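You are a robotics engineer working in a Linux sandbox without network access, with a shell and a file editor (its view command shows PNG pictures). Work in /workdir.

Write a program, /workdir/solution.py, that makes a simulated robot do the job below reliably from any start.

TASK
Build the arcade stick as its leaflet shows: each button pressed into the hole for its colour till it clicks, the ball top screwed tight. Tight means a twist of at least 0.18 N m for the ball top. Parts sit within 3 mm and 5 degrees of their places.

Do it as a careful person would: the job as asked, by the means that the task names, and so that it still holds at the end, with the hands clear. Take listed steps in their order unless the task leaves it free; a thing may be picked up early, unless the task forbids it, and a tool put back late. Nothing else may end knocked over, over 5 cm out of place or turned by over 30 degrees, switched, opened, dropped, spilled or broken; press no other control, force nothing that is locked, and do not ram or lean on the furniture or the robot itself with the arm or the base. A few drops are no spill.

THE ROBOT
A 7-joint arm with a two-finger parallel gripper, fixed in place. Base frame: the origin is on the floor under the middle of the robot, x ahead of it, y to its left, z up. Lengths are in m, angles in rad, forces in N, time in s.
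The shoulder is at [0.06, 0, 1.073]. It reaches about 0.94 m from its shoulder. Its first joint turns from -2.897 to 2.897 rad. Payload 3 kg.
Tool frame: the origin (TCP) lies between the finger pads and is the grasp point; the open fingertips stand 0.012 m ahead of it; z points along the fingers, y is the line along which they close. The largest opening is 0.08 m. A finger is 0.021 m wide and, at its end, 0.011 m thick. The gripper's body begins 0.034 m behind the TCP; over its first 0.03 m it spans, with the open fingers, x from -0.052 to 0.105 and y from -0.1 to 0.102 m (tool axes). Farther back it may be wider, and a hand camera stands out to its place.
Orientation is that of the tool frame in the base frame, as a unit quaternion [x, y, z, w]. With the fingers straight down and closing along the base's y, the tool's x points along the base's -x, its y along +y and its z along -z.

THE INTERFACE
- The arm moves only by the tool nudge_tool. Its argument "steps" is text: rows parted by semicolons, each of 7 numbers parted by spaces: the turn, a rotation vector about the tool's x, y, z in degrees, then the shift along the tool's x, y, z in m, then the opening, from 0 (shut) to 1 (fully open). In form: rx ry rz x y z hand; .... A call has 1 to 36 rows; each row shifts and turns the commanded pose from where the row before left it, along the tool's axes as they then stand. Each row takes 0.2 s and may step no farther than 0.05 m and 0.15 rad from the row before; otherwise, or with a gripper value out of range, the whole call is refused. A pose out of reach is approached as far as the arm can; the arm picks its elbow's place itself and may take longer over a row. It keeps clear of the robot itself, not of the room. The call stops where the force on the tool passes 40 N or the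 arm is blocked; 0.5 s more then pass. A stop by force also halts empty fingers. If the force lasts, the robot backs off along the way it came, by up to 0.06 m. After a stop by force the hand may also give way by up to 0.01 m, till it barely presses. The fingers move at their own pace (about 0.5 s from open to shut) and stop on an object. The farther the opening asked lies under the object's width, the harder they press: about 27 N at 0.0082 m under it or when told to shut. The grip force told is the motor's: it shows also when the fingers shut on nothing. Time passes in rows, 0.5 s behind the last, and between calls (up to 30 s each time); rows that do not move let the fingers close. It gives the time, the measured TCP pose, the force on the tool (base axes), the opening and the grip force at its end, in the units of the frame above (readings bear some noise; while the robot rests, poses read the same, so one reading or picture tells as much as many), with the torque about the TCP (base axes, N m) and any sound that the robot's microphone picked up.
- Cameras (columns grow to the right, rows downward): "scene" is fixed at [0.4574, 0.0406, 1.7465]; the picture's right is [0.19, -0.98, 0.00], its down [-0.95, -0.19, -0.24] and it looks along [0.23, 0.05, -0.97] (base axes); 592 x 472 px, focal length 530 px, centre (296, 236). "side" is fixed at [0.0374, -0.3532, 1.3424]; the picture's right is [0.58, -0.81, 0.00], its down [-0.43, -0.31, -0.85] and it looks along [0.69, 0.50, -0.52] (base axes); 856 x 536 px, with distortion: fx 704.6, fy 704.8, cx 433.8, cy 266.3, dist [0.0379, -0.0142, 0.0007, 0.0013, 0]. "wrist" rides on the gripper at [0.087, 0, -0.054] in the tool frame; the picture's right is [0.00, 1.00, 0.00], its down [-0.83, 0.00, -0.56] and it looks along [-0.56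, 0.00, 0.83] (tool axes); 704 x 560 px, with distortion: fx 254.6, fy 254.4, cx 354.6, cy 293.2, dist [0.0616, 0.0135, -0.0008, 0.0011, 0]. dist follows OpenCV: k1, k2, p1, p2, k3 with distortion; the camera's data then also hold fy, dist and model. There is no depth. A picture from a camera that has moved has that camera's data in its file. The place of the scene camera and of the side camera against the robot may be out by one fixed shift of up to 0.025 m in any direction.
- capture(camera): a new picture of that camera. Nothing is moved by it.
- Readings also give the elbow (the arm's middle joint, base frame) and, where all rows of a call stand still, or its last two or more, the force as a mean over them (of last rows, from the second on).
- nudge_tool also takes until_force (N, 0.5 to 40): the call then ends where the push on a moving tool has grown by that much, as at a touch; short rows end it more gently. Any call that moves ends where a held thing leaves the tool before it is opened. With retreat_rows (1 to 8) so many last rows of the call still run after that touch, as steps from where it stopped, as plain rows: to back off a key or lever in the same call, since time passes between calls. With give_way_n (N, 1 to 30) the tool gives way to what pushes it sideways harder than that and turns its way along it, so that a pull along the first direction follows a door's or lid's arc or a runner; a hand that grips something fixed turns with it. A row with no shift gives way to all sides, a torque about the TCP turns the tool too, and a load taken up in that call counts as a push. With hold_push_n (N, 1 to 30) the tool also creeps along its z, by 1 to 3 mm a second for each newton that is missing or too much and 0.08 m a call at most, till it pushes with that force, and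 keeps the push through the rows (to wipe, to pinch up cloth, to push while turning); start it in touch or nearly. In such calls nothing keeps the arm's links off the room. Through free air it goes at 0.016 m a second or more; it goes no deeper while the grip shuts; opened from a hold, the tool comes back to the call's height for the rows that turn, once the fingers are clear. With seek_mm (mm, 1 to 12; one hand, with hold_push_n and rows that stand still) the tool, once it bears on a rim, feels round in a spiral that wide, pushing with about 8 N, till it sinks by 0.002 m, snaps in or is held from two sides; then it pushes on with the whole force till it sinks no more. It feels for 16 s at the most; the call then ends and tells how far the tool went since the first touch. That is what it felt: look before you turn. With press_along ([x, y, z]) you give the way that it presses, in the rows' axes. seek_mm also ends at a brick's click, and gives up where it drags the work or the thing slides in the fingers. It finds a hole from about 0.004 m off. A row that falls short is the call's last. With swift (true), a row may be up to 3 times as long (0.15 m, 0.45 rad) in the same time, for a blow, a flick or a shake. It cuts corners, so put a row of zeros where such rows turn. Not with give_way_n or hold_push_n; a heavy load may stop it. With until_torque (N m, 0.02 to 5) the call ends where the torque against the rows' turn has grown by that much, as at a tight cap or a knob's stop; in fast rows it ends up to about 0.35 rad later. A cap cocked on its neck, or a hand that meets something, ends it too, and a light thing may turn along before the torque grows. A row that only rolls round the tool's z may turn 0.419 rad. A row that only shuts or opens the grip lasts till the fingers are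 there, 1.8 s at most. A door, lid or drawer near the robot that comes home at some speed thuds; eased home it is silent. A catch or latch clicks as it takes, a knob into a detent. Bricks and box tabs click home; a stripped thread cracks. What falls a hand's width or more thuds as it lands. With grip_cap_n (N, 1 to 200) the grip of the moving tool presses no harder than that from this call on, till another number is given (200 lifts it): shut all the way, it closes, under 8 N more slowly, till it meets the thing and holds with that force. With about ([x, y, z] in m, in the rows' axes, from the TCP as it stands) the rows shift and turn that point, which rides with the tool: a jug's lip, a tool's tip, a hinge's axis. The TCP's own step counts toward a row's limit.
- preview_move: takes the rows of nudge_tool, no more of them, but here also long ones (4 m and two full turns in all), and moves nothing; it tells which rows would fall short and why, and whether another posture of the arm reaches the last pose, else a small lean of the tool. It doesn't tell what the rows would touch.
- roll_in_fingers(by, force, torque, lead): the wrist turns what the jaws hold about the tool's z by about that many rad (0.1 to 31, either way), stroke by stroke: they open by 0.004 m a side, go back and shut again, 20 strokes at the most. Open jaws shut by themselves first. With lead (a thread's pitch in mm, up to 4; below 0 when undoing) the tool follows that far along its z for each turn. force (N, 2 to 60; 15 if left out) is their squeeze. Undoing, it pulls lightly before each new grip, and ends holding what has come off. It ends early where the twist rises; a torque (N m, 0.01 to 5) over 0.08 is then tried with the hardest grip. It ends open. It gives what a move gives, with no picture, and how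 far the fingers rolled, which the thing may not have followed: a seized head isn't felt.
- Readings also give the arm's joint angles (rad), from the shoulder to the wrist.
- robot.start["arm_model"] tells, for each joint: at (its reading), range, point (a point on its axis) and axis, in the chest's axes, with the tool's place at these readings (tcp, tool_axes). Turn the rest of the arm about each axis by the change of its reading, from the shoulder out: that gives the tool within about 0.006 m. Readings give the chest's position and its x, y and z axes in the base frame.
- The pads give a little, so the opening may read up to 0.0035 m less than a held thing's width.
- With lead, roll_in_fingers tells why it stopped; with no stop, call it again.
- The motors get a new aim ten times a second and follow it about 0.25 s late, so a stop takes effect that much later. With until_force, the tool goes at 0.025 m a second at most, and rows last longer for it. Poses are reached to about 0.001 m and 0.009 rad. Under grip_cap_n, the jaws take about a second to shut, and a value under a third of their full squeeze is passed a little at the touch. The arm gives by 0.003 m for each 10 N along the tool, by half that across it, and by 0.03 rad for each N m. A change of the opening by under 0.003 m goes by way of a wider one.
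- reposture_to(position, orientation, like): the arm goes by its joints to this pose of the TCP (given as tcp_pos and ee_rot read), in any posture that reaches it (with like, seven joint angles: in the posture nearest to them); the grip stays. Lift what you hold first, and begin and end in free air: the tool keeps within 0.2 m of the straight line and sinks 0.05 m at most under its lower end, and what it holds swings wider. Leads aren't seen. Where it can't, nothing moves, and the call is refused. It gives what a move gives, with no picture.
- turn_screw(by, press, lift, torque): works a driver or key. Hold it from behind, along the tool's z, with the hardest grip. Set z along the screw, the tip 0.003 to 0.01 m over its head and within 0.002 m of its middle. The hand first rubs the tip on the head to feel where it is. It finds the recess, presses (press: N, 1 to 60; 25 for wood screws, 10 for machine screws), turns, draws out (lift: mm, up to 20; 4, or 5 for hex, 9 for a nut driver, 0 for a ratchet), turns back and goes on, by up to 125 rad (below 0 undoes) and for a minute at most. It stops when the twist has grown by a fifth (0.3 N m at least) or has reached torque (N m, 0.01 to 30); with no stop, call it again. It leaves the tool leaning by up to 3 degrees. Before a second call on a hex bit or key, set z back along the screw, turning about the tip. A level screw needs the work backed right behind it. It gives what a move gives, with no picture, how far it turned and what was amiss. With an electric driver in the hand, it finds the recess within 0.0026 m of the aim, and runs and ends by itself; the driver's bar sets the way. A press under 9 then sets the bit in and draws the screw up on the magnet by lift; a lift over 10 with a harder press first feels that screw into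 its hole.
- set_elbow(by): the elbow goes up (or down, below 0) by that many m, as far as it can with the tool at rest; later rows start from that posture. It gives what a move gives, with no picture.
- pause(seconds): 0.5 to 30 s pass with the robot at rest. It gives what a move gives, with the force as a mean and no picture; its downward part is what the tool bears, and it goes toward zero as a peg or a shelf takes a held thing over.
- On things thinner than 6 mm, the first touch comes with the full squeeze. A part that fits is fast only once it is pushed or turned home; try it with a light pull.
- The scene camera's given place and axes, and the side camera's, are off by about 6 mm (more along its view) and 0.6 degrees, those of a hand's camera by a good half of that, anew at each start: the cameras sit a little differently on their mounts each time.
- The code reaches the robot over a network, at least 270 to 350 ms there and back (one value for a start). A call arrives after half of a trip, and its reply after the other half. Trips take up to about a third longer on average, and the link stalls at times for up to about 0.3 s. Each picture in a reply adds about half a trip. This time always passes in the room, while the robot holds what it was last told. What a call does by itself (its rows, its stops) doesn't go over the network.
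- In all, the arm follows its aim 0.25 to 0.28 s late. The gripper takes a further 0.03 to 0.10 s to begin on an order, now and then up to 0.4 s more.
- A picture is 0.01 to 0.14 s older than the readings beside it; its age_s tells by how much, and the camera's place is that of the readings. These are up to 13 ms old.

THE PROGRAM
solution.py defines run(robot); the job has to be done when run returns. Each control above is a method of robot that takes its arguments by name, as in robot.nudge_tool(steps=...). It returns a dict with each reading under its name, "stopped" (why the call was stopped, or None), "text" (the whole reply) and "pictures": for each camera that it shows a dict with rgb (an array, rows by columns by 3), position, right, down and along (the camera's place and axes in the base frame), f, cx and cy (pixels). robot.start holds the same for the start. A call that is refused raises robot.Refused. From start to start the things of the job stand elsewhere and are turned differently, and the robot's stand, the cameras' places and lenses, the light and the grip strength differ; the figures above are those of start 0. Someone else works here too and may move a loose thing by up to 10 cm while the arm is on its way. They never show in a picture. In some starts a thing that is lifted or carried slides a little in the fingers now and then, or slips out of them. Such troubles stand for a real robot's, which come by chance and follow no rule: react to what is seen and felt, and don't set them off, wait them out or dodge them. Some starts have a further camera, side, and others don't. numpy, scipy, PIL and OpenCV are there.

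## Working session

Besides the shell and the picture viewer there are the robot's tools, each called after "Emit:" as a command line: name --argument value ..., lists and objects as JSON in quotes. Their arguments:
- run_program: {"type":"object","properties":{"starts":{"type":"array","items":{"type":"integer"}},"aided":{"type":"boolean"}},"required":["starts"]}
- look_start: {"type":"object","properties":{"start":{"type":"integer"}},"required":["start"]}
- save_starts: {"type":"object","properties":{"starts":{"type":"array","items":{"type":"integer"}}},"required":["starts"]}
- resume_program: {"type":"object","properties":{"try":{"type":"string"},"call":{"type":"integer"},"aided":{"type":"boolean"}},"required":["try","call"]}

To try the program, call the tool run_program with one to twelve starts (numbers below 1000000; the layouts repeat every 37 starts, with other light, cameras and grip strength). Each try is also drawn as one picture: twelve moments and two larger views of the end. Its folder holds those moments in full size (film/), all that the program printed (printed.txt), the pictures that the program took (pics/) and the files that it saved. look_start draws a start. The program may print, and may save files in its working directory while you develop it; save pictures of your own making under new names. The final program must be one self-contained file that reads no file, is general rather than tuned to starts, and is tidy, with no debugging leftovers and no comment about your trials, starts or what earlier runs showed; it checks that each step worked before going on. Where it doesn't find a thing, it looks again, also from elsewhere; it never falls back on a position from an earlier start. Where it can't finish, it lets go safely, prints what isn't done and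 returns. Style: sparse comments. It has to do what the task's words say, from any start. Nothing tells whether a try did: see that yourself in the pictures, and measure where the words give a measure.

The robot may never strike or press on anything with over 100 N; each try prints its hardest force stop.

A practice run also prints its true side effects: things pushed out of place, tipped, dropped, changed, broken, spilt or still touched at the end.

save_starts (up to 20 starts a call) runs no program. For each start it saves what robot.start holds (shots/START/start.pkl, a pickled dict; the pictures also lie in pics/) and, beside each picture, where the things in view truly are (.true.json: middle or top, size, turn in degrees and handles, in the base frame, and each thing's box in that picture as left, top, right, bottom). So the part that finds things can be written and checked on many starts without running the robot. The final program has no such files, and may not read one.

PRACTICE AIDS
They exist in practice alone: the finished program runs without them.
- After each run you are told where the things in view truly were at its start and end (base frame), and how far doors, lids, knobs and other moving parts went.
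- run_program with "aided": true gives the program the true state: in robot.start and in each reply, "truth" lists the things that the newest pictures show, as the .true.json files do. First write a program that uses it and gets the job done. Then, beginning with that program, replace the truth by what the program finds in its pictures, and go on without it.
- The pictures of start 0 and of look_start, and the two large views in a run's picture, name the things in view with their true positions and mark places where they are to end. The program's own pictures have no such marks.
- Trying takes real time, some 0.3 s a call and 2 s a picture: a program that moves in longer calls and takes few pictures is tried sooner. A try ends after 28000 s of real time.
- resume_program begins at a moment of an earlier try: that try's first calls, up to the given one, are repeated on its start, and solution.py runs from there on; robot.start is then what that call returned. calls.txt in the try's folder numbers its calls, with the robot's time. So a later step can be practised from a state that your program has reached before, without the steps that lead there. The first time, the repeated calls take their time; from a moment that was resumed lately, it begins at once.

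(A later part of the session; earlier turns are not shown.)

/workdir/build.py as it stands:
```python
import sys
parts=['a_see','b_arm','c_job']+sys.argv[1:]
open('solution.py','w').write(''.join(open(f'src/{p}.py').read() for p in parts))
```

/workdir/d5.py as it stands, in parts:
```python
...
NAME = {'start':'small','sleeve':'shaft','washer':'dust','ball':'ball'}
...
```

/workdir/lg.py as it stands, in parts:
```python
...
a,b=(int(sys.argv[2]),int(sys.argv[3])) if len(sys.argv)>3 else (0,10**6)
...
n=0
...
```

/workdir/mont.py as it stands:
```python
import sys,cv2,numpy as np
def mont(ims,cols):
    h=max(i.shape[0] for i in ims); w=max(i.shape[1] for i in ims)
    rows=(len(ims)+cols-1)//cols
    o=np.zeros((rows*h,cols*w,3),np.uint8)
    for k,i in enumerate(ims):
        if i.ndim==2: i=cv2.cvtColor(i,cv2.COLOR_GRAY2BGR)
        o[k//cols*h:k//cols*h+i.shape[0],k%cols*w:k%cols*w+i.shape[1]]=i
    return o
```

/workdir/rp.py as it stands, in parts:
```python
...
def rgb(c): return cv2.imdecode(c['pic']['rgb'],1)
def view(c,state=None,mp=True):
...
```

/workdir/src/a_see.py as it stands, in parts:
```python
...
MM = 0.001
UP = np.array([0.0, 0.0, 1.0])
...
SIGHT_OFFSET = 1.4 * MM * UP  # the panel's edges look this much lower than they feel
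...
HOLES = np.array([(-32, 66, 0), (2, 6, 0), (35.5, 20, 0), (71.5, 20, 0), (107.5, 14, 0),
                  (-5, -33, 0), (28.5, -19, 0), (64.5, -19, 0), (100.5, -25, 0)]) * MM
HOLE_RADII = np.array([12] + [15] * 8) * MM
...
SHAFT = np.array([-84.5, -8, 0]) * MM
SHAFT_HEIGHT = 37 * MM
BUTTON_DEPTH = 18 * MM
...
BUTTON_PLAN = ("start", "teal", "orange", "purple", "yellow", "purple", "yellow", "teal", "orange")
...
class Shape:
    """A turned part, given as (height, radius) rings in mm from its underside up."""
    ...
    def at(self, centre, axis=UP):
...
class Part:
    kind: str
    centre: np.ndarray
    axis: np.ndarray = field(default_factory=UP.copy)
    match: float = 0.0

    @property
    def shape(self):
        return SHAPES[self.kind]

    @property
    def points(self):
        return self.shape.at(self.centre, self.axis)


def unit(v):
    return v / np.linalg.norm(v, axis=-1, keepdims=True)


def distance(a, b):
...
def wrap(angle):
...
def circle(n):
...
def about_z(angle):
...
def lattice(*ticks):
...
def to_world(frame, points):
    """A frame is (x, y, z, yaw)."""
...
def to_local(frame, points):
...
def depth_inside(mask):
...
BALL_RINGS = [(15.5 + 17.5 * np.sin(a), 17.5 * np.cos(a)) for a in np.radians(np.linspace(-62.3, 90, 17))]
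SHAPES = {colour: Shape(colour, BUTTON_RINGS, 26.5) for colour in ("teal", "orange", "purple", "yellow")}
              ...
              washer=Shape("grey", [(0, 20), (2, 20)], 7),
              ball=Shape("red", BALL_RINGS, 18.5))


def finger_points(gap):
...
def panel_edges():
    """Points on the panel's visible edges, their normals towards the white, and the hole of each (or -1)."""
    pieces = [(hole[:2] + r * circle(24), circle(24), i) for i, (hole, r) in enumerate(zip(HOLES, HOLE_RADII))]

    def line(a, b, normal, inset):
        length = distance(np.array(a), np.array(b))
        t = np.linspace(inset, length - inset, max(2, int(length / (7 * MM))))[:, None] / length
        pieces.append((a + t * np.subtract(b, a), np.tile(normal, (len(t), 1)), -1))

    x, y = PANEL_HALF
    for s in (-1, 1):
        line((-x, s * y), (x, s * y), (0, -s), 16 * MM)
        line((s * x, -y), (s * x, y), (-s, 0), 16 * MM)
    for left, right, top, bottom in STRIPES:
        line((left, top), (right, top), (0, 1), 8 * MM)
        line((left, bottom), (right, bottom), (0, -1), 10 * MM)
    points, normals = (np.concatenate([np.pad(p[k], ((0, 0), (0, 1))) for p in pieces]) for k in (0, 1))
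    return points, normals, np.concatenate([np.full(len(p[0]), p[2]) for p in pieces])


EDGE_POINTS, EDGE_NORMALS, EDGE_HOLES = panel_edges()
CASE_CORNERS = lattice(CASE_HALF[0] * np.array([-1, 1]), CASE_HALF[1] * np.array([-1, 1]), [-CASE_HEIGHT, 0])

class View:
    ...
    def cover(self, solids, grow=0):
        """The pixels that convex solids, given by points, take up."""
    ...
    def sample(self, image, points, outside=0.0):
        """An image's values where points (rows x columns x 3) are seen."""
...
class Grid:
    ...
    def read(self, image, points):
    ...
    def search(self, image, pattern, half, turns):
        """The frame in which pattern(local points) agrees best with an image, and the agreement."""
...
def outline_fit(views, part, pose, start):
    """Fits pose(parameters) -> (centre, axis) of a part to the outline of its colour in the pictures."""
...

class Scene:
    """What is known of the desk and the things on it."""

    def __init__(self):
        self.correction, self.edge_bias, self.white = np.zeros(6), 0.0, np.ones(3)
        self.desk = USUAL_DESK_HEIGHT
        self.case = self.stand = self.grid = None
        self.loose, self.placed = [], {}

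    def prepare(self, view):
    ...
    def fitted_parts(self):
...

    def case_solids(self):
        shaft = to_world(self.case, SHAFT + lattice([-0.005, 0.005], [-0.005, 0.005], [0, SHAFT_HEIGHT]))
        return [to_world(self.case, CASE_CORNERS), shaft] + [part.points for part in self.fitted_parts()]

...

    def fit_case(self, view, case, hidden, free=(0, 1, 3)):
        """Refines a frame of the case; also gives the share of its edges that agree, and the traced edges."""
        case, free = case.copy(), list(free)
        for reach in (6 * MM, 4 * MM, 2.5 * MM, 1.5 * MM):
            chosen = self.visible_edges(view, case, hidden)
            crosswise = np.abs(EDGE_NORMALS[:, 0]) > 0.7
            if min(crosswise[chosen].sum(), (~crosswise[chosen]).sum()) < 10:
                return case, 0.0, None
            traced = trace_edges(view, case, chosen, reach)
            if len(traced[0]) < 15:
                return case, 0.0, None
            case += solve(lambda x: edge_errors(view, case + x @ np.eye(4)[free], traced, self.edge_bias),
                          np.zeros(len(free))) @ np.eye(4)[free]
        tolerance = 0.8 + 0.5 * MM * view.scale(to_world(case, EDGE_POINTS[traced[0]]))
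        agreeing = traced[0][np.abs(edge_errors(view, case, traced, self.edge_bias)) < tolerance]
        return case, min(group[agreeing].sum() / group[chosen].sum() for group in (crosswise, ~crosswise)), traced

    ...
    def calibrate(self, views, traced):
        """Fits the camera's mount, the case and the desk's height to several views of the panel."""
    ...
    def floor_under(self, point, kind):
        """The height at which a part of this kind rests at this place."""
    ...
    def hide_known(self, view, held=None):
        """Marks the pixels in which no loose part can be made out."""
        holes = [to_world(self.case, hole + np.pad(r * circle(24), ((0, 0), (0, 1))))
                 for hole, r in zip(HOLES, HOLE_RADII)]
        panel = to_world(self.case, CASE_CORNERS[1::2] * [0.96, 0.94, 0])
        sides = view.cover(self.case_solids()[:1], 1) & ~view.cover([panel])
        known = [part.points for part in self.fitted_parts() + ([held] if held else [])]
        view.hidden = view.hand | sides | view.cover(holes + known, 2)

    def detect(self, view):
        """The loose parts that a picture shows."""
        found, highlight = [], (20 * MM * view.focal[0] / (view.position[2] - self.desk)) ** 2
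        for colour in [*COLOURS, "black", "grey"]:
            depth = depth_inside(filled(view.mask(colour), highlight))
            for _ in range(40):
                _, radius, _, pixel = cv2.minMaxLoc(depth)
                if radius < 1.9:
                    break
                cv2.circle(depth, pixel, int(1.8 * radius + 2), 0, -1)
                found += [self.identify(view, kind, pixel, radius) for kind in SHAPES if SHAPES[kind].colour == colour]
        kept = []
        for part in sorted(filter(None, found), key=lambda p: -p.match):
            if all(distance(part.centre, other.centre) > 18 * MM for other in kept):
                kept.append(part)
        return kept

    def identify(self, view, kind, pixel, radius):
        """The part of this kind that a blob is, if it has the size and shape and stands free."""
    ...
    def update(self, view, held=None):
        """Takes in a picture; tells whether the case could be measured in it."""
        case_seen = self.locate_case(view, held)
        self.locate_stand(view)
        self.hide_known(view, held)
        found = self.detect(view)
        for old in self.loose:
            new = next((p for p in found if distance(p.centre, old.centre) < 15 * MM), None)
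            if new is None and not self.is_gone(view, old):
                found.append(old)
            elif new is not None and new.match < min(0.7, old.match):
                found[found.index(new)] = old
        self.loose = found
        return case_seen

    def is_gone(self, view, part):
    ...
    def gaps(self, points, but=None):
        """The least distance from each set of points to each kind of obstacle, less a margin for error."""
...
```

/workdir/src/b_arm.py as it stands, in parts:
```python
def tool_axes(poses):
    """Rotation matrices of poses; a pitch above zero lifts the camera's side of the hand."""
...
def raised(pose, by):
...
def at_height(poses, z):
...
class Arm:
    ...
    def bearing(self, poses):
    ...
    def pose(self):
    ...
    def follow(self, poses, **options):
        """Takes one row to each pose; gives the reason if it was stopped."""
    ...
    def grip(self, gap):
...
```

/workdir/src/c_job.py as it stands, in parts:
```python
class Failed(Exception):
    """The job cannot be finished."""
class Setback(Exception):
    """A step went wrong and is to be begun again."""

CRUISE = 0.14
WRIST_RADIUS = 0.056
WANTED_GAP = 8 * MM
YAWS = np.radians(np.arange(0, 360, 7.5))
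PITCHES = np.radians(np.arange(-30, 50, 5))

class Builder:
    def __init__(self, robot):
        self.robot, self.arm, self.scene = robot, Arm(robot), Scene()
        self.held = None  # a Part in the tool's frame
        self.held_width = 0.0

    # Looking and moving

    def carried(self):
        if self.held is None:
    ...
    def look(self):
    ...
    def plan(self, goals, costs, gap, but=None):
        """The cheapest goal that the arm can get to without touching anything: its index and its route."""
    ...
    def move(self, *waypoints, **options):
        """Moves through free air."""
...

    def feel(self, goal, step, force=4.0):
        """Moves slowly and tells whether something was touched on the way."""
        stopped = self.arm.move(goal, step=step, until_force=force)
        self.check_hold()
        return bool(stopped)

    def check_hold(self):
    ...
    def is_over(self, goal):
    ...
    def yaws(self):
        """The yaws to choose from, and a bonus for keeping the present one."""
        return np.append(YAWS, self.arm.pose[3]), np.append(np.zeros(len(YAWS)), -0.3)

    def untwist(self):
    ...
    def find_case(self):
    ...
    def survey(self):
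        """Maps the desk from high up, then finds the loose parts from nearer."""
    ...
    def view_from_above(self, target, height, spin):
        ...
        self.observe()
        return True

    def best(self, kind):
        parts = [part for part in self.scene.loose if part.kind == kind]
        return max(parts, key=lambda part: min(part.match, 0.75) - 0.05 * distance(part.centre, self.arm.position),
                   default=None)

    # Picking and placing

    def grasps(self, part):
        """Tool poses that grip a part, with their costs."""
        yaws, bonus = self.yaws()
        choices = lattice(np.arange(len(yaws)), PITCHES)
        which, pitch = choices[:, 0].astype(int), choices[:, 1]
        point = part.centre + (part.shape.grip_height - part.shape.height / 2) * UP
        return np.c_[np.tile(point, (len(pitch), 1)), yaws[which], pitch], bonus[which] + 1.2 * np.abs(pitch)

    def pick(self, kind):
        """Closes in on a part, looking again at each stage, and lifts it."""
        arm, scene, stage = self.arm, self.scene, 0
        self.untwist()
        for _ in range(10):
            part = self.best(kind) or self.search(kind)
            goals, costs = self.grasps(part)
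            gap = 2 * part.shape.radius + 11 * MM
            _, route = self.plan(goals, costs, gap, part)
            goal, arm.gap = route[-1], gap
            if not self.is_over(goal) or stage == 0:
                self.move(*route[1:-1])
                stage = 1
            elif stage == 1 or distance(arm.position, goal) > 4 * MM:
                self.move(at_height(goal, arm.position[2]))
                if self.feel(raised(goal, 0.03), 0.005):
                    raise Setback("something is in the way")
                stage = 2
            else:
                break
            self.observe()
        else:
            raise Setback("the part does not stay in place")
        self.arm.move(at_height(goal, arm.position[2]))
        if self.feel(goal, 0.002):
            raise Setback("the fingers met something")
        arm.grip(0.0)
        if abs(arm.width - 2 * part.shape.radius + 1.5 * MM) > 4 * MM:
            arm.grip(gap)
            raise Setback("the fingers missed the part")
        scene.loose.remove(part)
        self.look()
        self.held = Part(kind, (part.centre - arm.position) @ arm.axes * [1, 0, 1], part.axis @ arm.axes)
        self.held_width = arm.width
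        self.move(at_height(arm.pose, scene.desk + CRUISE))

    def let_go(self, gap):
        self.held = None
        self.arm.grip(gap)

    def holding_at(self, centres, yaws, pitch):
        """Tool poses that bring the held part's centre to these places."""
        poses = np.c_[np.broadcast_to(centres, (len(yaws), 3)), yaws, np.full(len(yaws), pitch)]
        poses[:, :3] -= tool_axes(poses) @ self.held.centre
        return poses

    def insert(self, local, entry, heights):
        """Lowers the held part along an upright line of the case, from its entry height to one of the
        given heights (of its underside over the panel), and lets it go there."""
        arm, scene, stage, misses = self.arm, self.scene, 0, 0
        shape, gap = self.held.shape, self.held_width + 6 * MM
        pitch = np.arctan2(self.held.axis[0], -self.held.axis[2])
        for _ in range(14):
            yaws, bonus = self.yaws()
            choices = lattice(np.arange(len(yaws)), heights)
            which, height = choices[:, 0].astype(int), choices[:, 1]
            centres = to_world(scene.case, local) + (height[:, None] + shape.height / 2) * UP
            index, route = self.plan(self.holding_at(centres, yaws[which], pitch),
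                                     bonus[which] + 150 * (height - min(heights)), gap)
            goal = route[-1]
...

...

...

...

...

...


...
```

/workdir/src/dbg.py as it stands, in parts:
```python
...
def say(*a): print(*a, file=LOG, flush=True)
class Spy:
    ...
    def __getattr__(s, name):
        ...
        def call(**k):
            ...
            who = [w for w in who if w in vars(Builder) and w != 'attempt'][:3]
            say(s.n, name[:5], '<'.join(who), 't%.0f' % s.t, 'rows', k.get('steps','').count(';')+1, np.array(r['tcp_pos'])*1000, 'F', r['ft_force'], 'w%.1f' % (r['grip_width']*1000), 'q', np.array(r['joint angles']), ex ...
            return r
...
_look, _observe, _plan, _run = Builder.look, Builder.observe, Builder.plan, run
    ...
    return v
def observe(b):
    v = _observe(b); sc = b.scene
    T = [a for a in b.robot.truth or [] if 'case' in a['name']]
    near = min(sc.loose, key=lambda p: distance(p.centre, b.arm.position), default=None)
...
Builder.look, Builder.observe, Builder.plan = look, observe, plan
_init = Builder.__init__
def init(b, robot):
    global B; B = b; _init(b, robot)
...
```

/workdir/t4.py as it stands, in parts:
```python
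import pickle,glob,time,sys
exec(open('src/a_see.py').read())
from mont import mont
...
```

View /workdir/v/a.png

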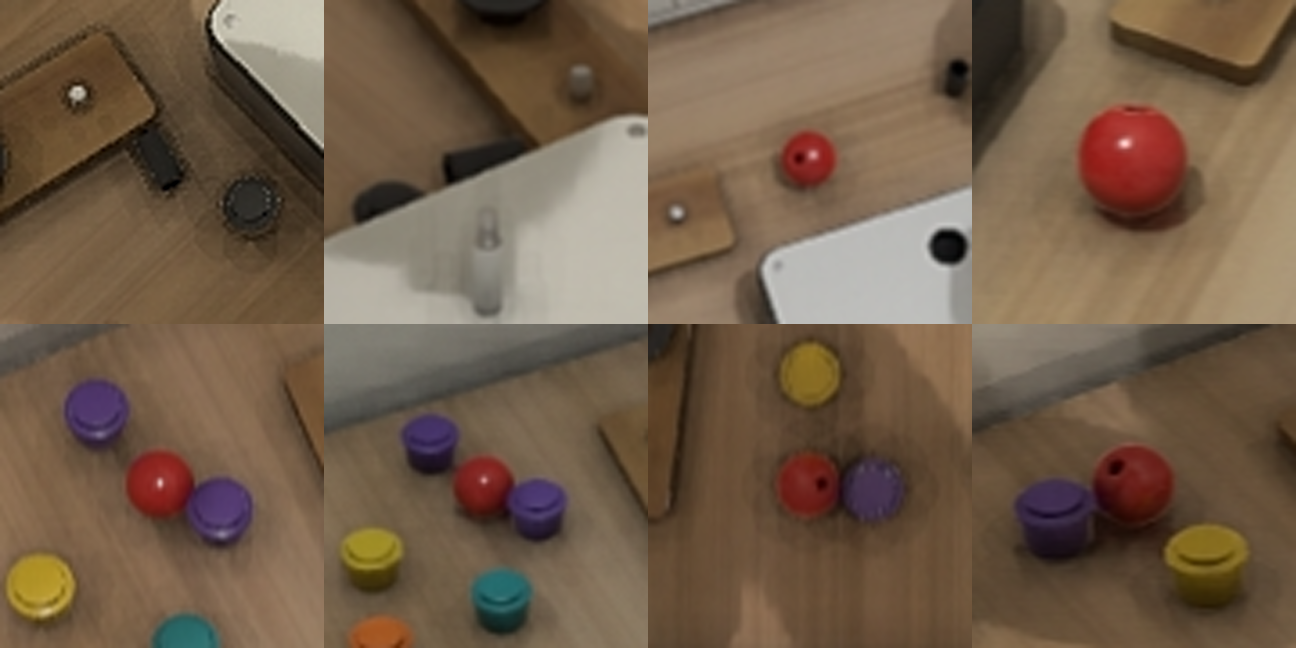

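```bash
cd /workdir && python - <<'EOF'
s=open('src/a_see.py').read()
def rep(a,b):
    global s
    assert s.count(a)==1,(a,s.count(a)); s=s.replace(a,b)
rep('''    """Points on the panel's visible edges, their normals towards the white, and the hole of each (or -1)."""
    pieces = [(hole[:2] + r * circle(24), circle(24), i) for i, (hole, r) in enumerate(zip(HOLES, HOLE_RADII))]
''','''    """Points on the panel's edges, their normals towards the white, and which hole or flange each is on (or -1)."""
    rings = zip([*HOLES, *HOLES], [*HOLE_RADII, *HOLE_RADII + 1.5 * MM])
    pieces = [(hole[:2] + r * circle(24), circle(24), i) for i, (hole, r) in enumerate(rings)]
''')
rep('''EDGE_POINTS, EDGE_NORMALS, EDGE_HOLES = panel_edges()
''','''EDGE_POINTS, EDGE_NORMALS, EDGE_RINGS = panel_edges()
ON_FLANGE = EDGE_RINGS >= len(HOLES)
''')
a=s.index("    def case_solids(self):"); b=s.index("    def fit_case(self")
s=s[:a]+'''    def fitted_solids(self, case):
        return [to_world(case, np.maximum(SHAPES[kind].at(local), [-1, -1, 0])) for kind, local in self.placed.values()]

    def case_solids(self):
        shaft = to_world(self.case, SHAFT + lattice([-0.005, 0.005], [-0.005, 0.005], [0, SHAFT_HEIGHT]))
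        return [to_world(self.case, CASE_CORNERS), shaft] + self.fitted_solids(self.case)

    def visible_edges(self, view, case, hidden):
        fitted, points = view.cover(self.fitted_solids(case)), to_world(case, EDGE_POINTS)
        blocked = depth_inside(~hidden) <= 3
        blocked[:6] = blocked[:, :6] = blocked[:, -6:] = True
        behind_fitted = np.where(ON_FLANGE, view.sample(fitted, to_world(case, EDGE_POINTS + 2 * MM * EDGE_NORMALS)[None]),
                                 view.sample(depth_inside(~fitted) <= 3, points[None]))
        clear = (view.sample(blocked, points[None], 1.0) + behind_fitted)[0] == 0
        taken = (EDGE_RINGS >= 0) & np.isin(EDGE_RINGS % len(HOLES), [k for k in self.placed if k in range(len(HOLES))])
        facing = (unit(to_local(case, view.position) - EDGE_POINTS) * EDGE_NORMALS).sum(1) > -0.1
        return np.flatnonzero(clear & np.where(ON_FLANGE, taken & facing, ~taken))

'''+s[b:]
rep('''        known = [part.points for part in self.fitted_parts() + ([held] if held else [])]
        view.hidden = view.hand | sides | view.cover(holes + known, 2)
''','''        view.hidden = view.hand | sides | view.cover(holes + self.case_solids()[1:] + ([held.points] if held else []), 2)
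''')
rep('''    @property
    def points(self):
''','''    @property
    def stands(self):
        return self.axis[2] > 0.95

    @property
    def points(self):
''')
rep('''class Scene:
''','''def ball_axis(view, ball):
    """The ball's axis if a picture shows its threaded hole, else None."""
    steps = np.arange(3000) + 0.5
    z, turn = 1 - steps / 1500, steps * np.pi * (3 - np.sqrt(5))
    holes = np.c_[np.sqrt(1 - z * z) * np.cos(turn), np.sqrt(1 - z * z) * np.sin(turn), z]
    sphere = outline_fit([view], Part("sphere", ball.centre), lambda x: (x, UP), ball.centre).centre
    holes = holes[holes @ unit(view.position - sphere) > 0.4]
    across = unit(np.cross(holes, UP))
    ring = circle(10) @ np.stack([across, np.cross(holes, across)], 1)
    inner, outer = (view.sample(view.rgb[..., 0], sphere + 15.5 * MM * holes[:, None] + r * ring) for r in (1.5 * MM, 5.5 * MM))
    darkness = 1 - (inner.mean(1) + 5) / (np.sort(outer, 1)[:, 1] + 5)
    return -holes[darkness.argmax()] if darkness.max() > 0.3 else None


class Scene:
''')
rep('''              ball=Shape("red", BALL_RINGS, 18.5))
''','''              ball=Shape("red", BALL_RINGS, 18.5))
SPHERE = Shape("red", [(17.5 + 17.5 * np.sin(a), 17.5 * np.cos(a)) for a in np.radians(np.linspace(-90, 90, 19))], 0)
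''')
rep("        return SHAPES[self.kind]\n","        return SHAPES.get(self.kind, SPHERE)\n")
rep('''                found += [self.identify(view, kind, pixel, radius) for kind in SHAPES if SHAPES[kind].colour == colour]
''','''                found += [self.identify(view, kind, pixel, radius) for kind in SHAPES
                          if SHAPES[kind].colour == colour and self.count_loose(kind)]
''')
rep('''    def detect(self, view):
''','''    def count_loose(self, kind):
        return max(BUTTON_PLAN.count(kind), 1) - sum(fitted == kind for fitted, _ in self.placed.values())

    def detect(self, view):
''')
rep('''        for old in self.loose:
            new = next((p for p in found if distance(p.centre, old.centre) < 15 * MM), None)
            if new is None and not self.is_gone(view, old):
                found.append(old)
''','''        for old in sorted(self.loose, key=lambda part: -part.match):
            new = next((p for p in found if distance(p.centre, old.centre) < 15 * MM), None)
            rivals = sum(p.kind == old.kind and p.match > old.match - 0.1 for p in found)
            if new is None and rivals < self.count_loose(old.kind) and not self.is_gone(view, old):
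                found.append(old)
''')
open('src/a_see.py','w').write(s)

s=open('src/c_job.py').read()
rep('''    def feel(self, goal, step, force=4.0):
        """Moves slowly and tells whether something was touched on the way."""
        stopped = self.arm.move(goal, step=step, until_force=force)
''','''    def feel(self, goal, step, force=4.0):
        """Goes sideways, then slowly up or down to a pose, and tells whether something was touched on the way."""
        stopped = self.arm.move(at_height(goal, self.arm.position[2]), goal, step=step, until_force=force)
''')
a=s.index("    # Picking and placing")
s=s[:a]+'''    # Picking and placing

    def grasps(self, part):
        """Tool poses that grip a part, their costs, and the part's axis as each takes it."""
        shape, (yaws, bonus) = part.shape, self.yaws()
        if not part.stands:
            square = np.arctan2(part.axis[1], part.axis[0]) + np.array([0, np.pi])
            any_way = part.kind == "ball" or part.axis[2] < -0.9
            yaws, bonus = np.r_[square, yaws if any_way else []], np.r_[0, 0, bonus if any_way else []]
        ends = [1, -1] if part.kind == "sleeve" and not part.stands else [1]
        which, pitch, end = lattice(np.arange(len(yaws)), PITCHES, ends).T
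        which, axes = which.astype(int), end[:, None] * part.axis
        poses = np.c_[np.tile(part.centre, (len(pitch), 1)), yaws[which], pitch]
        if part.stands:
            poses[:, 2] += shape.grip_height - shape.height / 2
            return poses, bonus[which] + 1.2 * np.abs(pitch), axes
        poses[:, :3] += axes * 6.5 * MM * (part.kind != "ball")
        poses[:, 2] = np.maximum(poses[:, 2], self.scene.floor_under(part.centre, part.kind) + 18.5 * MM)
        held = np.einsum("ni,nij->nj", axes, tool_axes(poses))
        righted = np.c_[poses[:, :4], np.clip(upright_pitch(held), PITCHES[0], PITCHES[-1])]
        lean = np.arccos(np.clip((tool_axes(righted)[:, 2] * held).sum(1), -1, 1))
        return poses, bonus[which] + 0.3 * np.abs(pitch) + 3 * lean, axes

    def pick(self, kind):
        """Closes in on a part, looking again at each stage, and lifts it. Tells whether it stood upright."""
        arm, scene, stage = self.arm, self.scene, 0
        self.untwist()
        for _ in range(10):
            part = self.best(kind) or self.search(kind)
            if kind == "ball":
                self.orient_ball(part, stage)
            goals, costs, axes = self.grasps(part)
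            gap = 2 * part.shape.radius + 11 * MM
            index, route = self.plan(goals, costs, gap, part)
            goal, arm.gap = route[-1], gap
            if not self.is_over(goal) or stage == 0:
                self.move(*route[1:-1])
                stage = 1
            elif stage == 1 or distance(arm.position, goal) > 4 * MM:
                if self.feel(raised(goal, 0.03), 0.005):
                    raise Setback("something is in the way")
                stage = 2
            else:
                break
            self.view = self.observe()
        else:
            raise Setback("the part does not stay in place")
        if self.feel(goal, 0.002):
            raise Setback("the fingers met something")
        arm.grip(0.0)
        if abs(arm.width - 2 * part.shape.radius + 1.5 * MM) > 4 * MM:
            arm.grip(gap)
            raise Setback("the fingers missed the part")
        scene.loose.remove(part)
        self.look()
        self.held = Part(kind, (part.centre - arm.position) @ arm.axes * [1, 0, 1], axes[index] @ arm.axes)
        self.held_width = arm.width
        self.move(at_height(arm.pose, scene.desk + CRUISE))
        return part.stands

    def orient_ball(self, ball, stage):
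        axis = ball_axis(self.view, ball) if stage else None
        if axis is not None:
            self.ball_axis = axis
        ball.axis = self.ball_axis

    def pick_upright(self, kind, straight=False):
        """Picks a part up; one that lies is first stood up, and one that needs it is taken again from straight above."""
        for _ in range(8):
            stood = self.pick(kind)
            if stood and (not straight or abs(upright_pitch(self.held.axis)) < 0.03):
                return
            spot = self.set_down()
            if kind == "ball" and not stood:
                self.inspect_ball(spot)
        raise Setback("the part cannot be stood up")

    def let_go(self, gap):
        self.held = None
        self.arm.grip(gap)

    def holding_at(self, centres, yaws, pitch):
        """Tool poses that bring the held part's centre to these places."""
        poses = np.c_[np.broadcast_to(centres, (len(yaws), 3)), yaws, np.broadcast_to(pitch, len(yaws))]
        poses[:, :3] -= tool_axes(poses) @ self.held.centre
        return poses

    def free_spots(self):
        """Places on the desk with room all round, and their costs."""
        scene = self.scene
        spots = scene.grid.points[::4, ::4].reshape(-1, 3)
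        reach = np.linalg.norm(spots[:, :2] - self.arm.shoulder[:2], axis=1)
        room = np.minimum(np.delete(scene.gaps(spots[:, None]), DESK_GAP, 1).min(1), -scene.grid.read(scene.off_desk, spots))
        costs = 12 * np.clip(0.13 - room, 0, 1) + 6 * np.clip(np.abs(reach - 0.48) - 0.1, 0, 1)
        costs += 0.2 * np.linalg.norm(spots[:, :2] - self.arm.position[:2], axis=1)
        best = np.argsort(costs)[:12]
        return spots[best], costs[best]

    def set_down(self):
        """Puts the held part on a free piece of desk, as upright as the hand allows."""
        arm, scene, part = self.arm, self.scene, self.held
        gap, wanted = self.held_width + 8 * MM, upright_pitch(self.held.axis)
        pitches = np.append(PITCHES, np.clip(wanted, PITCHES[0], PITCHES[-1]))
        for stage in range(6):
            spots, costs = self.free_spots()
            spot, yaw, pitch = lattice(np.arange(len(spots)), np.append(YAWS[::2], arm.pose[3]), pitches).T
            spot = spot.astype(int)
            goals = self.holding_at(spots[spot], yaw, pitch)
            goals[:, 2] -= ((part.points - part.centre) @ tool_axes(goals)[:, 2].T).min(0)
            costs = costs[spot] + 3 * np.abs(pitch - wanted) + 0.5 * (np.linalg.norm(goals[:, :2] - arm.position[:2], axis=1) > 0.005)
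            _, route = self.plan(goals, costs, gap)
            if stage and self.is_over(route[-1]):
                break
            self.move(*route[1:-1])
            self.observe()
        if not self.feel(raised(route[-1], 6 * MM), 0.004):
            self.feel(raised(route[-1], -2 * MM), 0.6 * MM, 2.0)
        placed = self.carried()
        placed.match = 0.8
        scene.loose.append(placed)
        self.let_go(gap)
        self.move(raised(arm.pose, 0.03), step=0.01)
        if part.kind == "ball":
            self.ball_axis = placed.axis
        self.view = self.observe()
        return placed

    def inspect_ball(self, spot):
        """Looks at the ball from low down on all sides, to learn where its hole is."""
        first = np.arctan2(self.ball_axis[1], self.ball_axis[0])
        self.ball_axis = UP
        for yaw in first + np.radians([0, 60, 120, 180, 240, 300]):
            ball = self.best("ball")
            if ball is None:
                return
            pitches = np.radians([-30, -25, -20, -10, 0])
            goals = np.c_[np.tile(ball.centre + 8 * MM * UP, (len(pitches), 1)), 0 * pitches + yaw, pitches]
            try:
                _, route = self.plan(goals, 4 * pitches, 0.08, ball)
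            except Setback:
                continue
            self.arm.gap = 0.08
            self.move(*route[1:-1])
            self.feel(route[-1], 0.005)
            axis = ball_axis(self.look(), ball)
            if axis is not None:
                self.ball_axis = axis
                return

    def line_up(self, local, entry, heights):
        """Brings the held part over a place of the case, its underside just over the entry height. Gives the
        pose at which the underside would be level with the panel, and the least of the heights that is free."""
        arm, scene, stage = self.arm, self.scene, 0
        for _ in range(10):
            yaws, bonus = self.yaws()
            which, height = lattice(np.arange(len(yaws)), heights).T
            which = which.astype(int)
            centres = to_world(scene.case, local) + (height[:, None] + self.held.shape.height / 2) * UP
            index, route = self.plan(self.holding_at(centres, yaws[which], upright_pitch(self.held.axis)),
                                     bonus[which] + 150 * (height - min(heights)), self.held_width + 6 * MM)
            level = raised(route[-1], -height[index])
            if not self.is_over(level) or stage == 0:
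                self.move(*route[1:-1])
                stage = 1
            elif stage == 1 or distance(arm.position, level) > 3 * MM:
                if self.feel(raised(level, entry + 6 * MM), 0.005):
                    raise Setback("something is in the way")
                stage = 2
            else:
                return level, height[index]
            if not self.observe().case_seen:
                if stage == 1:
                    self.view_from_above(scene.case[:3], 0.28, 0.0)
                stage = 0
        raise Setback("the case cannot be made out")

    def insert(self, local, entry, lip, heights):
        """Lowers the held part past the lip on which it could catch, and lets it go."""
        arm, misses = self.arm, 0
        for _ in range(4):
            level, lowest = self.line_up(local, entry, heights)
            for _ in range(5):
                aside = np.pad(0.5 * MM * np.sqrt(misses % 13) * about_z(2.4 * misses)[:2, 0], (0, 3))
                touched = self.feel(raised(level + aside, lowest), MM, 3.0)
                if not touched or arm.position[2] - level[2] < lip - 3 * MM:
                    self.let_go(self.held_width + 6 * MM)
                    self.move(raised(arm.pose, 0.02), step=0.01)
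                    return
                misses += 1
                self.move(raised(arm.pose, 3 * MM))
        raise Setback("the part does not go in")

    def press_home(self, hole):
        """Presses a button with the shut fingers till it clicks."""
        arm, scene = self.arm, self.scene
        top = to_world(scene.case, HOLES[hole]) + (SHAPES["teal"].height - BUTTON_DEPTH + 12 * MM) * UP
        yaws, bonus = self.yaws()
        _, route = self.plan(np.c_[np.tile(top + 4 * MM * UP, (len(yaws), 1)), yaws, 0 * yaws], bonus, 0.0)
        goal, arm.gap = raised(route[-1], -4 * MM), 0.0
        self.move(*([] if self.is_over(goal) else route[1:-1]), raised(goal, 0.02))
        for force in (4, 10, 18, 26):
            if "snap" in arm.heard:
                break
            self.feel(raised(goal, -0.01), MM, force)
            self.move(raised(arm.pose, 5 * MM))
        self.move(raised(goal, 0.02))
        if "snap" not in arm.heard:
            raise Failed("a button does not click")

    def fit_button(self, hole):
        kind = BUTTON_PLAN[hole]
        self.pick_upright(kind)
        self.arm.heard = ""
        self.insert(HOLES[hole], 0.0, 0.0, np.array([-11, -9, -7, -5, -3.5]) * MM)
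        self.press_home(hole)
        self.scene.placed[hole] = kind, HOLES[hole] + (SHAPES[kind].height / 2 - BUTTON_DEPTH) * UP

    def fit_on_shaft(self, kind, lip, heights):
        self.pick_upright(kind)
        self.insert(SHAFT, SHAFT_HEIGHT, lip, np.array(heights) * MM)
        self.scene.placed[kind] = kind, SHAFT + SHAPES[kind].height / 2 * UP
        self.move(raised(self.arm.pose, 0.03))
        self.look()

    def start_thread(self):
        """Sets the ball on the shaft and turns it till a light pull shows that the thread has taken."""
        arm = self.arm
        for _ in range(2):
            level, _ = self.line_up(SHAFT, SHAFT_HEIGHT, [SHAFT_HEIGHT - 10 * MM])
            if not self.feel(raised(level, SHAFT_HEIGHT - 5 * MM), 0.6 * MM, 2.0):
                raise Setback("the ball does not meet the shaft")
            self.look()
            turns = np.linspace(0, -3.0, 16)[1:]
            arm.follow(self.holding_at(self.carried().centre, arm.pose[3] + turns, arm.pose[4]), hold_push_n=4)
            self.check_hold()
            self.look()
            top = arm.position[2]
            if self.feel(raised(arm.pose, 5 * MM), 0.5 * MM, 3.0):
                self.move(at_height(arm.pose, top))
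                return True
        return False

    def fit_ball(self):
        arm = self.arm
        self.pick_upright("ball", straight=True)
        self.spins = (2.0, 3.4)
        if not self.start_thread():
            self.inspect_ball(self.set_down())
            raise Setback("the thread does not take")
        self.held = None
        for _ in range(5):
            reply = self.robot.roll_in_fingers(by=20, force=20, torque=TIGHT, lead=1.0)
            arm.read(reply)
            if "twist" in reply["text"]:
                break
        self.scene.placed["ball"] = "ball", SHAFT + (28 * MM + SHAPES["ball"].height / 2) * UP
        arm.grip(0.05)
        self.move(raised(arm.pose, 0.06), step=0.01)

    def attempt(self, step, *arguments):
        for _ in range(6):
            try:
                return step(*arguments)
            except Setback as setback:
                reason = setback
                self.recover(setback)
        raise Failed(str(reason))

    def recover(self, setback):
        self.arm.move(at_height(self.arm.pose, max(self.arm.position[2], self.scene.desk + CRUISE)))
        self.observe()
        if self.held:
            self.set_down()


def run(robot):
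    builder = Builder(robot)
    builder.find_case()
    builder.calibrate()
    builder.survey()
    for hole in range(9):
        builder.attempt(builder.fit_button, hole)
    builder.attempt(builder.fit_on_shaft, "sleeve", 25 * MM, [4])
    builder.attempt(builder.fit_on_shaft, "washer", 28 * MM, [8, 10, 12, 15, 18])
    builder.attempt(builder.fit_ball)
    builder.view_from_above(builder.scene.case[:3], 0.28, 0.0)
'''
rep('''class Builder:
''','''def upright_pitch(axis):
    """The pitch at which an axis, given in the tool's frame, is most nearly upright."""
    return np.arctan2(axis[..., 0], -axis[..., 2])


class Builder:
''')
rep('''        self.held_width = 0.0
''','''        self.held_width, self.ball_axis, self.view, self.spins = 0.0, UP, None, None
''')
rep('''CRUISE = 0.14
''','''TIGHT = 0.26
CRUISE = 0.14
DESK_GAP = 4
''')
rep('''        return np.append(YAWS, self.arm.pose[3]), np.append(np.zeros(len(YAWS)), -0.3)
''','''        yaws, bonus = np.append(YAWS, self.arm.pose[3]), np.append(np.zeros(len(YAWS)), -0.3)
        if self.held and self.held.kind == "ball":
            spin = wrap(yaws - self.arm.bearing(to_world(self.scene.case, SHAFT)) - 2.6)
            return yaws[np.abs(spin) < 0.7], bonus[np.abs(spin) < 0.7]
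        return yaws, bonus
''')
open('src/c_job.py','w').write(s)

s=open('src/dbg.py').read()
rep("def observe(b):\n    v = _observe(b); sc = b.scene\n","""ORACLE = False
def observe(b):
    v = _observe(b); sc = b.scene
    if ORACLE:
        for kind in ('start', 'sleeve', 'washer'):
            a = next((a for a in b.robot.truth or [] if a['name'].startswith(NAME[kind])), None)
            if a and sc.count_loose(kind) and not (b.held and b.held.kind == kind) and a['tilt'] < 10:
                sc.loose = [p for p in sc.loose if p.kind != kind and distance(p.centre, np.array(a['centre'])) > .015] + [Part(kind, np.array(a['centre']), UP, .9)]
""")
rep("_init = Builder.__init__\n","""_recover = Builder.recover
def recover(b, setback):
    print('again@%d:' % b.robot.n, setback); say('!!!! SETBACK', setback); _recover(b, setback)
Builder.recover = recover
_init = Builder.__init__
""")
rep("'F', r['ft_force'],","'F', r['ft_force'], 'Mz', r['moment'][2],")
rep("    return v\ndef observe","""    if b.held:
        a = min([a for a in b.robot.truth or [] if a['name'].startswith(NAME.get(b.held.kind, 'arcade b'))], key=lambda a: np.linalg.norm(b.arm.position - a['centre']), default=None)
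        if a: say('    in hand', (a['centre'] - b.arm.position) @ b.arm.axes * 1000, 'believed', b.held.centre * 1000)
    return v
def observe""")
open('src/dbg.py','w').write(s)
open('src/oracle.py','w').write("ORACLE = True\n")
EOF
python build.py dbg oracle && python -c "import solution" && rm -f log.txt && python d5.py 41
```

```text
Traceback (most recent call last):
  File "<stdin>", line 430, in <module>
  File "<stdin>", line 4, in rep
AssertionError: ('    return v\ndef observe', 0)
Traceback (most recent call last):
  File "/workdir/build.py", line 3, in <module>
    open('solution.py','w').write(''.join(open(f'src/{p}.py').read() for p in parts))
                                  ~~~~~~~^^^^^^^^^^^^^^^^^^^^^^^^^^^^^^^^^^^^^^^^^^^
  File "/workdir/build.py", line 3, in <genexpr>
    open('solution.py','w').write(''.join(open(f'src/{p}.py').read() for p in parts))
                                          ~~~~^^^^^^^^^^^^^^^
FileNotFoundError: [Errno 2] No such file or directory: 'src/oracle.py'
```

Emit:
run_program --starts '[46,51]' --aided true

```text
start 46: the program crashed; ended at 0 s after 0 calls; force stops 0; side effects: none; picture: runs/014_start46/film.png
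truly, at the start (base frame, m): arcade stick case middle [0.429, 0.206, 0.786], turned -88.0 degrees; shaft sleeve middle [0.675, 0.454, 0.754], turned 1.0 degrees; dust washer middle [0.609, 0.44, 0.763], turned -92.0 degrees; arcade button middle [0.395, 0.605, 0.753], turned -138.0 degrees; arcade button middle [0.433, 0.483, 0.753], turned 141.0 degrees; arcade button middle [0.701, 0.403, 0.753], turned 153.0 degrees; arcade button middle [0.345, 0.45, 0.753], turned -51.0 degrees; arcade button middle [0.404, 0.546, 0.753], turned -82.0 degrees; arcade button middle [0.54, 0.425, 0.753], turned -84.0 degrees; arcade button middle [0.599, 0.604, 0.753], turned -64.0 degrees; arcade button middle [0.524, 0.511, 0.753], turned 163.0 degrees; small start button middle [0.373, 0.395, 0.753], turned -7.0 degrees; ball top middle [0.605, 0.24, 0.756], turned -138.0 degrees; memory stick middle [0.498, -0.031, 0.769], turned -90.0 degrees; thumb nut middle [0.375, -0.03, 0.762], turned -90.0 degrees; memory stick middle [0.498, -0.081, 0.769], turned -90.0 degrees
truly, at the end (base frame, m): arcade stick case middle [0.429, 0.206, 0.786], turned -88.0 degrees; shaft sleeve middle [0.675, 0.454, 0.754], turned 1.0 degrees; dust washer middle [0.609, 0.44, 0.763], turned -92.0 degrees; arcade button middle [0.395, 0.605, 0.753], turned -138.0 degrees; arcade button middle [0.433, 0.483, 0.753], turned 141.0 degrees; arcade button middle [0.701, 0.403, 0.753], turned 153.0 degrees; arcade button middle [0.345, 0.45, 0.753], turned -51.0 degrees; arcade button middle [0.404, 0.546, 0.753], turned -82.0 degrees; arcade button middle [0.54, 0.425, 0.753], turned -84.0 degrees; arcade button middle [0.599, 0.604, 0.753], turned -64.0 degrees; arcade button middle [0.524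, 0.511, 0.753], turned 163.0 degrees; small start button middle [0.373, 0.395, 0.753], turned -7.0 degrees; ball top middle [0.605, 0.24, 0.756], turned -138.0 degrees; memory stick middle [0.498, -0.031, 0.769], turned -90.0 degrees; thumb nut middle [0.375, -0.03, 0.762], turned -90.0 degrees; memory stick middle [0.498, -0.081, 0.769], turned -90.0 degrees
Traceback (most recent call last):
KeyError: 'run'

start 51: the program crashed; ended at 0 s after 0 calls; force stops 0; side effects: none; picture: runs/014_start51/film.png
truly, at the start (base frame, m): arcade stick case middle [0.413, 0.31, 0.786], turned -90.0 degrees; shaft sleeve middle [0.338, 0.492, 0.754], turned 38.0 degrees; dust washer middle [0.581, 0.584, 0.763], turned -92.0 degrees; arcade button middle [0.579, 0.316, 0.753], turned 92.0 degrees; arcade button middle [0.322, 0.547, 0.753], turned 135.0 degrees; arcade button middle [0.426, 0.534, 0.753], turned -55.0 degrees; arcade button middle [0.502, 0.562, 0.753], turned 133.0 degrees; arcade button middle [0.459, 0.687, 0.753], turned 44.0 degrees; arcade button middle [0.298, 0.639, 0.753], turned 10.0 degrees; arcade button middle [0.502, 0.625, 0.753], turned 20.0 degrees; arcade button middle [0.656, 0.623, 0.753], turned 39.0 degrees; small start button middle [0.555, 0.397, 0.753], turned -125.0 degrees; ball top middle [0.377, 0.614, 0.756], turned 170.0 degrees
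truly, at the end (base frame, m): arcade stick case middle [0.413, 0.31, 0.786], turned -90.0 degrees; shaft sleeve middle [0.338, 0.492, 0.754], turned 38.0 degrees; dust washer middle [0.581, 0.584, 0.763], turned -92.0 degrees; arcade button middle [0.579, 0.316, 0.753], turned 92.0 degrees; arcade button middle [0.322, 0.547, 0.753], turned 135.0 degrees; arcade button middle [0.426, 0.534, 0.753], turned -55.0 degrees; arcade button middle [0.502, 0.562, 0.753], turned 133.0 degrees; arcade button middle [0.459, 0.687, 0.753], turned 44.0 degrees; arcade button middle [0.298, 0.639, 0.753], turned 10.0 degrees; arcade button middle [0.502, 0.625, 0.753], turned 20.0 degrees; arcade button middle [0.656, 0.623, 0.753], turned 39.0 degrees; small start button middle [0.555, 0.397, 0.753], turned -125.0 degrees; ball top middle [0.377, 0.614, 0.756], turned 170.0 degrees
Traceback (most recent call last):
KeyError: 'run'
```

```bash
cd /workdir && cat > build.py <<'EOF'
import sys
parts=['a_see','b_arm','c_job']+sys.argv[1:]
text=''.join(open(f'src/{p}.py').read() for p in parts)
compile(text,'solution.py','exec')
open('solution.py','w').write(text); print('built',parts,text.count('\n'),'lines')
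EOF
cat > ed.py <<'EOF'
class Ed:
    def __init__(s,name): s.p=f'/workdir/src/{name}.py'; s.s=open(s.p).read()
    def rep(s,a,b):
        assert s.s.count(a)==1,(a,s.s.count(a)); s.s=s.s.replace(a,b)
    def between(s,a,b,new):
        i=s.s.index(a); j=s.s.index(b,i+1) if b else len(s.s); s.s=s.s[:i]+new+s.s[j:]
    def save(s): open(s.p,'w').write(s.s)
EOF
python - <<'EOF'
from ed import Ed
e=Ed('dbg'); rep=e.rep
rep("    return v\ndef observe","""    if b.held:
        a = min([a for a in b.robot.truth or [] if a['name'].startswith(NAME.get(b.held.kind, 'arcade b'))], key=lambda a: np.linalg.norm(b.arm.position - a['centre']), default=None)
        if a: say('    in hand', (a['centre'] - b.arm.position) @ b.arm.axes * 1000, 'believed', b.held.centre * 1000)
    return v
def observe""")
rep("def observe(b):\n    v = _observe(b); sc = b.scene\n","""ORACLE = False
def observe(b):
    v = _observe(b); sc = b.scene
    if ORACLE:
        for kind in ('start', 'sleeve', 'washer'):
            a = next((a for a in b.robot.truth or [] if a['name'].startswith(NAME[kind])), None)
            if a and sc.count_loose(kind) and not (b.held and b.held.kind == kind) and a['tilt'] < 10:
                sc.loose = [p for p in sc.loose if p.kind != kind and distance(p.centre, np.array(a['centre'])) > .015] + [Part(kind, np.array(a['centre']), UP, .9)]
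""")
rep("_init = Builder.__init__\n","""_recover = Builder.recover
def recover(b, setback):
    print('again@%d:' % b.robot.n, setback); say('!!!! SETBACK', setback); _recover(b, setback)
Builder.recover = recover
_init = Builder.__init__
""")
rep("'F', r['ft_force'],","'F', r['ft_force'], 'Mz', r['moment'][2],")
e.save()
open('src/oracle.py','w').write("ORACLE = True\n")
EOF
python build.py dbg oracle && python -c "import solution" && rm -f log.txt && python d5.py 41
```

```text
built ['a_see', 'b_arm', 'c_job', 'dbg', 'oracle'] 1463 lines
12 False; 13 False; 14 False; 15 True; 16 True; 17 False; 18 False; 19 False; 20 False; 21 False; 22 True; 23 True; 24 True; 25 False; 26 False; 27 True; 28 True; 29 True; 30 True; 31 False; 32 False; 33 False; 34 False; 35 False; 36 False; 37 False; 38 True; 39 True; 40 False; 41 False; 42 False; 43 False; 44 True; 45 True; 46 True; 47 True; 
```

Emit:
run_program --starts '[46,51]' --aided true

```text
start 46: the program ran to its end; ended at 708 s after 250 calls; force stops 0; side effects: none; picture: runs/015_start46/film.png
truly, at the start (base frame, m): arcade stick case middle [0.429, 0.206, 0.786], turned -88.0 degrees; shaft sleeve middle [0.675, 0.454, 0.754], turned 1.0 degrees; dust washer middle [0.609, 0.44, 0.763], turned -92.0 degrees; arcade button middle [0.395, 0.605, 0.753], turned -138.0 degrees; arcade button middle [0.433, 0.483, 0.753], turned 141.0 degrees; arcade button middle [0.701, 0.403, 0.753], turned 153.0 degrees; arcade button middle [0.345, 0.45, 0.753], turned -51.0 degrees; arcade button middle [0.404, 0.546, 0.753], turned -82.0 degrees; arcade button middle [0.54, 0.425, 0.753], turned -84.0 degrees; arcade button middle [0.599, 0.604, 0.753], turned -64.0 degrees; arcade button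 middle [0.524, 0.511, 0.753], turned 163.0 degrees; small start button middle [0.373, 0.395, 0.753], turned -7.0 degrees; ball top middle [0.605, 0.24, 0.756], turned -138.0 degrees; memory stick middle [0.498, -0.031, 0.769], turned -90.0 degrees; thumb nut middle [0.375, -0.03, 0.762], turned -90.0 degrees; memory stick middle [0.498, -0.081, 0.769], turned -90.0 degrees
truly, at the end (base frame, m): arcade stick case middle [0.476, 0.16, 0.786], turned -88.0 degrees; shaft sleeve middle [0.675, 0.454, 0.754], turned 1.0 degrees; dust washer middle [0.609, 0.44, 0.763], turned -92.0 degrees; arcade button middle [0.482, 0.158, 0.789], turned -140.0 degrees; arcade button middle [0.498, 0.125, 0.789], turned 67.0 degrees; arcade button middle [0.499, 0.089, 0.789], turned 116.0 degrees; arcade button middle [0.458, 0.13, 0.789], turned -52.0 degrees; arcade button middle [0.443, 0.163, 0.789], turned -135.0 degrees; arcade button middle [0.494, 0.053, 0.789], turned -128.0 degrees; arcade button middle [0.599, 0.604, 0.753], turned -64.0 degrees; arcade button middle [0.524, 0.511, 0.753], turned 163.0 degrees; small start button middle [0.541, 0.194, 0.789], turned -9.0 degrees; ball top middle [0.605, 0.24, 0.756], turned -138.0 degrees; peg stand middle [0.609, 0.445, 0.753], turned -92.0 degrees
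again@50: no free way
again@52: no free way
again@54: no free way
t(builder.fit_button, hole)
    ~~~~~~~~~~~~~~~^^^^^^^^^^^^^^^^^^^^^^^^^^
  File "solution.py", line 1360, in attempt
    return step(*arguments)
  File "solution.py", line 1309, in fit_button
    self.pick_upright(kind)
    ~~~~~~~~~~~~~~~~~^^^^^^
  File "solution.py", line 1167, in pick_upright
    stood = self.pick(kind)
  File "solution.py", line 1126, in pick
    part = self.best(kind) or self.search(kind)
                              ~~~~~~~~~~~^^^^^^
  File "solution.py", line 1077, in search
    raise Failed(f"no {kind} part can be found")
<run_path>.Failed: no teal part can be found

calls 250 pics 84 simt 707.3 cpu 131

start 51: the program ran to its end; ended at 181 s after 67 calls; force stops 0; side effects: none; picture: runs/015_start51/film.png
truly, at the start (base frame, m): arcade stick case middle [0.413, 0.31, 0.786], turned -90.0 degrees; shaft sleeve middle [0.338, 0.492, 0.754], turned 38.0 degrees; dust washer middle [0.581, 0.584, 0.763], turned -92.0 degrees; arcade button middle [0.579, 0.316, 0.753], turned 92.0 degrees; arcade button middle [0.322, 0.547, 0.753], turned 135.0 degrees; arcade button middle [0.426, 0.534, 0.753], turned -55.0 degrees; arcade button middle [0.502, 0.562, 0.753], turned 133.0 degrees; arcade button middle [0.459, 0.687, 0.753], turned 44.0 degrees; arcade button middle [0.298, 0.639, 0.753], turned 10.0 degrees; arcade button middle [0.502, 0.625, 0.753], turned 20.0 degrees; arcade button middle [0.656, 0.623, 0.753], turned 39.0 degrees; small start button middle [0.555, 0.397, 0.753], turned -125.0 degrees; ball top middle [0.377, 0.614, 0.756], turned 170.0 degrees
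truly, at the end (base frame, m): arcade stick case middle [0.413, 0.31, 0.786], turned -90.0 degrees; shaft sleeve middle [0.338, 0.492, 0.754], turned 38.0 degrees; dust washer middle [0.581, 0.584, 0.763], turned -92.0 degrees; arcade button middle [0.579, 0.316, 0.753], turned 92.0 degrees; arcade button middle [0.322, 0.547, 0.753], turned 135.0 degrees; arcade button middle [0.426, 0.534, 0.753], turned -55.0 degrees; arcade button middle [0.502, 0.562, 0.753], turned 133.0 degrees; arcade button middle [0.459, 0.687, 0.753], turned 44.0 degrees; arcade button middle [0.298, 0.639, 0.753], turned 10.0 degrees; arcade button middle [0.502, 0.625, 0.753], turned 20.0 degrees; arcade button middle [0.656, 0.623, 0.753], turned 39.0 degrees; small start button middle [0.555, 0.397, 0.753], turned -125.0 degrees; ball top middle [0.377, 0.614, 0.756], turned 170.0 degrees; peg stand middle [0.582, 0.589, 0.753], turned -92.0 degrees; leaflet middle [0.811, 0.414, 0.873], turned -85.0 degrees; glue stick middle [0.675, 0.115, 0.788], turned -90.0 degrees
again@30: the fingers met something
again@37: the fingers met something
again@44: the fingers met something
again@51: the fingers met something
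again@58: the fingers met something
again@65: the fingers met something
Traceback (most recent call last):
  File "solution.py", line 1456, in run
    try: _run(spy)
         ~~~~^^^^^
  File "solution.py", line 1379, in run
    builder.attempt(builder.fit_button, hole)
    ~~~~~~~~~~~~~~~^^^^^^^^^^^^^^^^^^^^^^^^^^
  File "solution.py", line 1364, in attempt
    raise Failed(str(reason))
<run_path>.Failed: the fingers met something

calls 67 pics 30 simt 180.3 cpu 51
```

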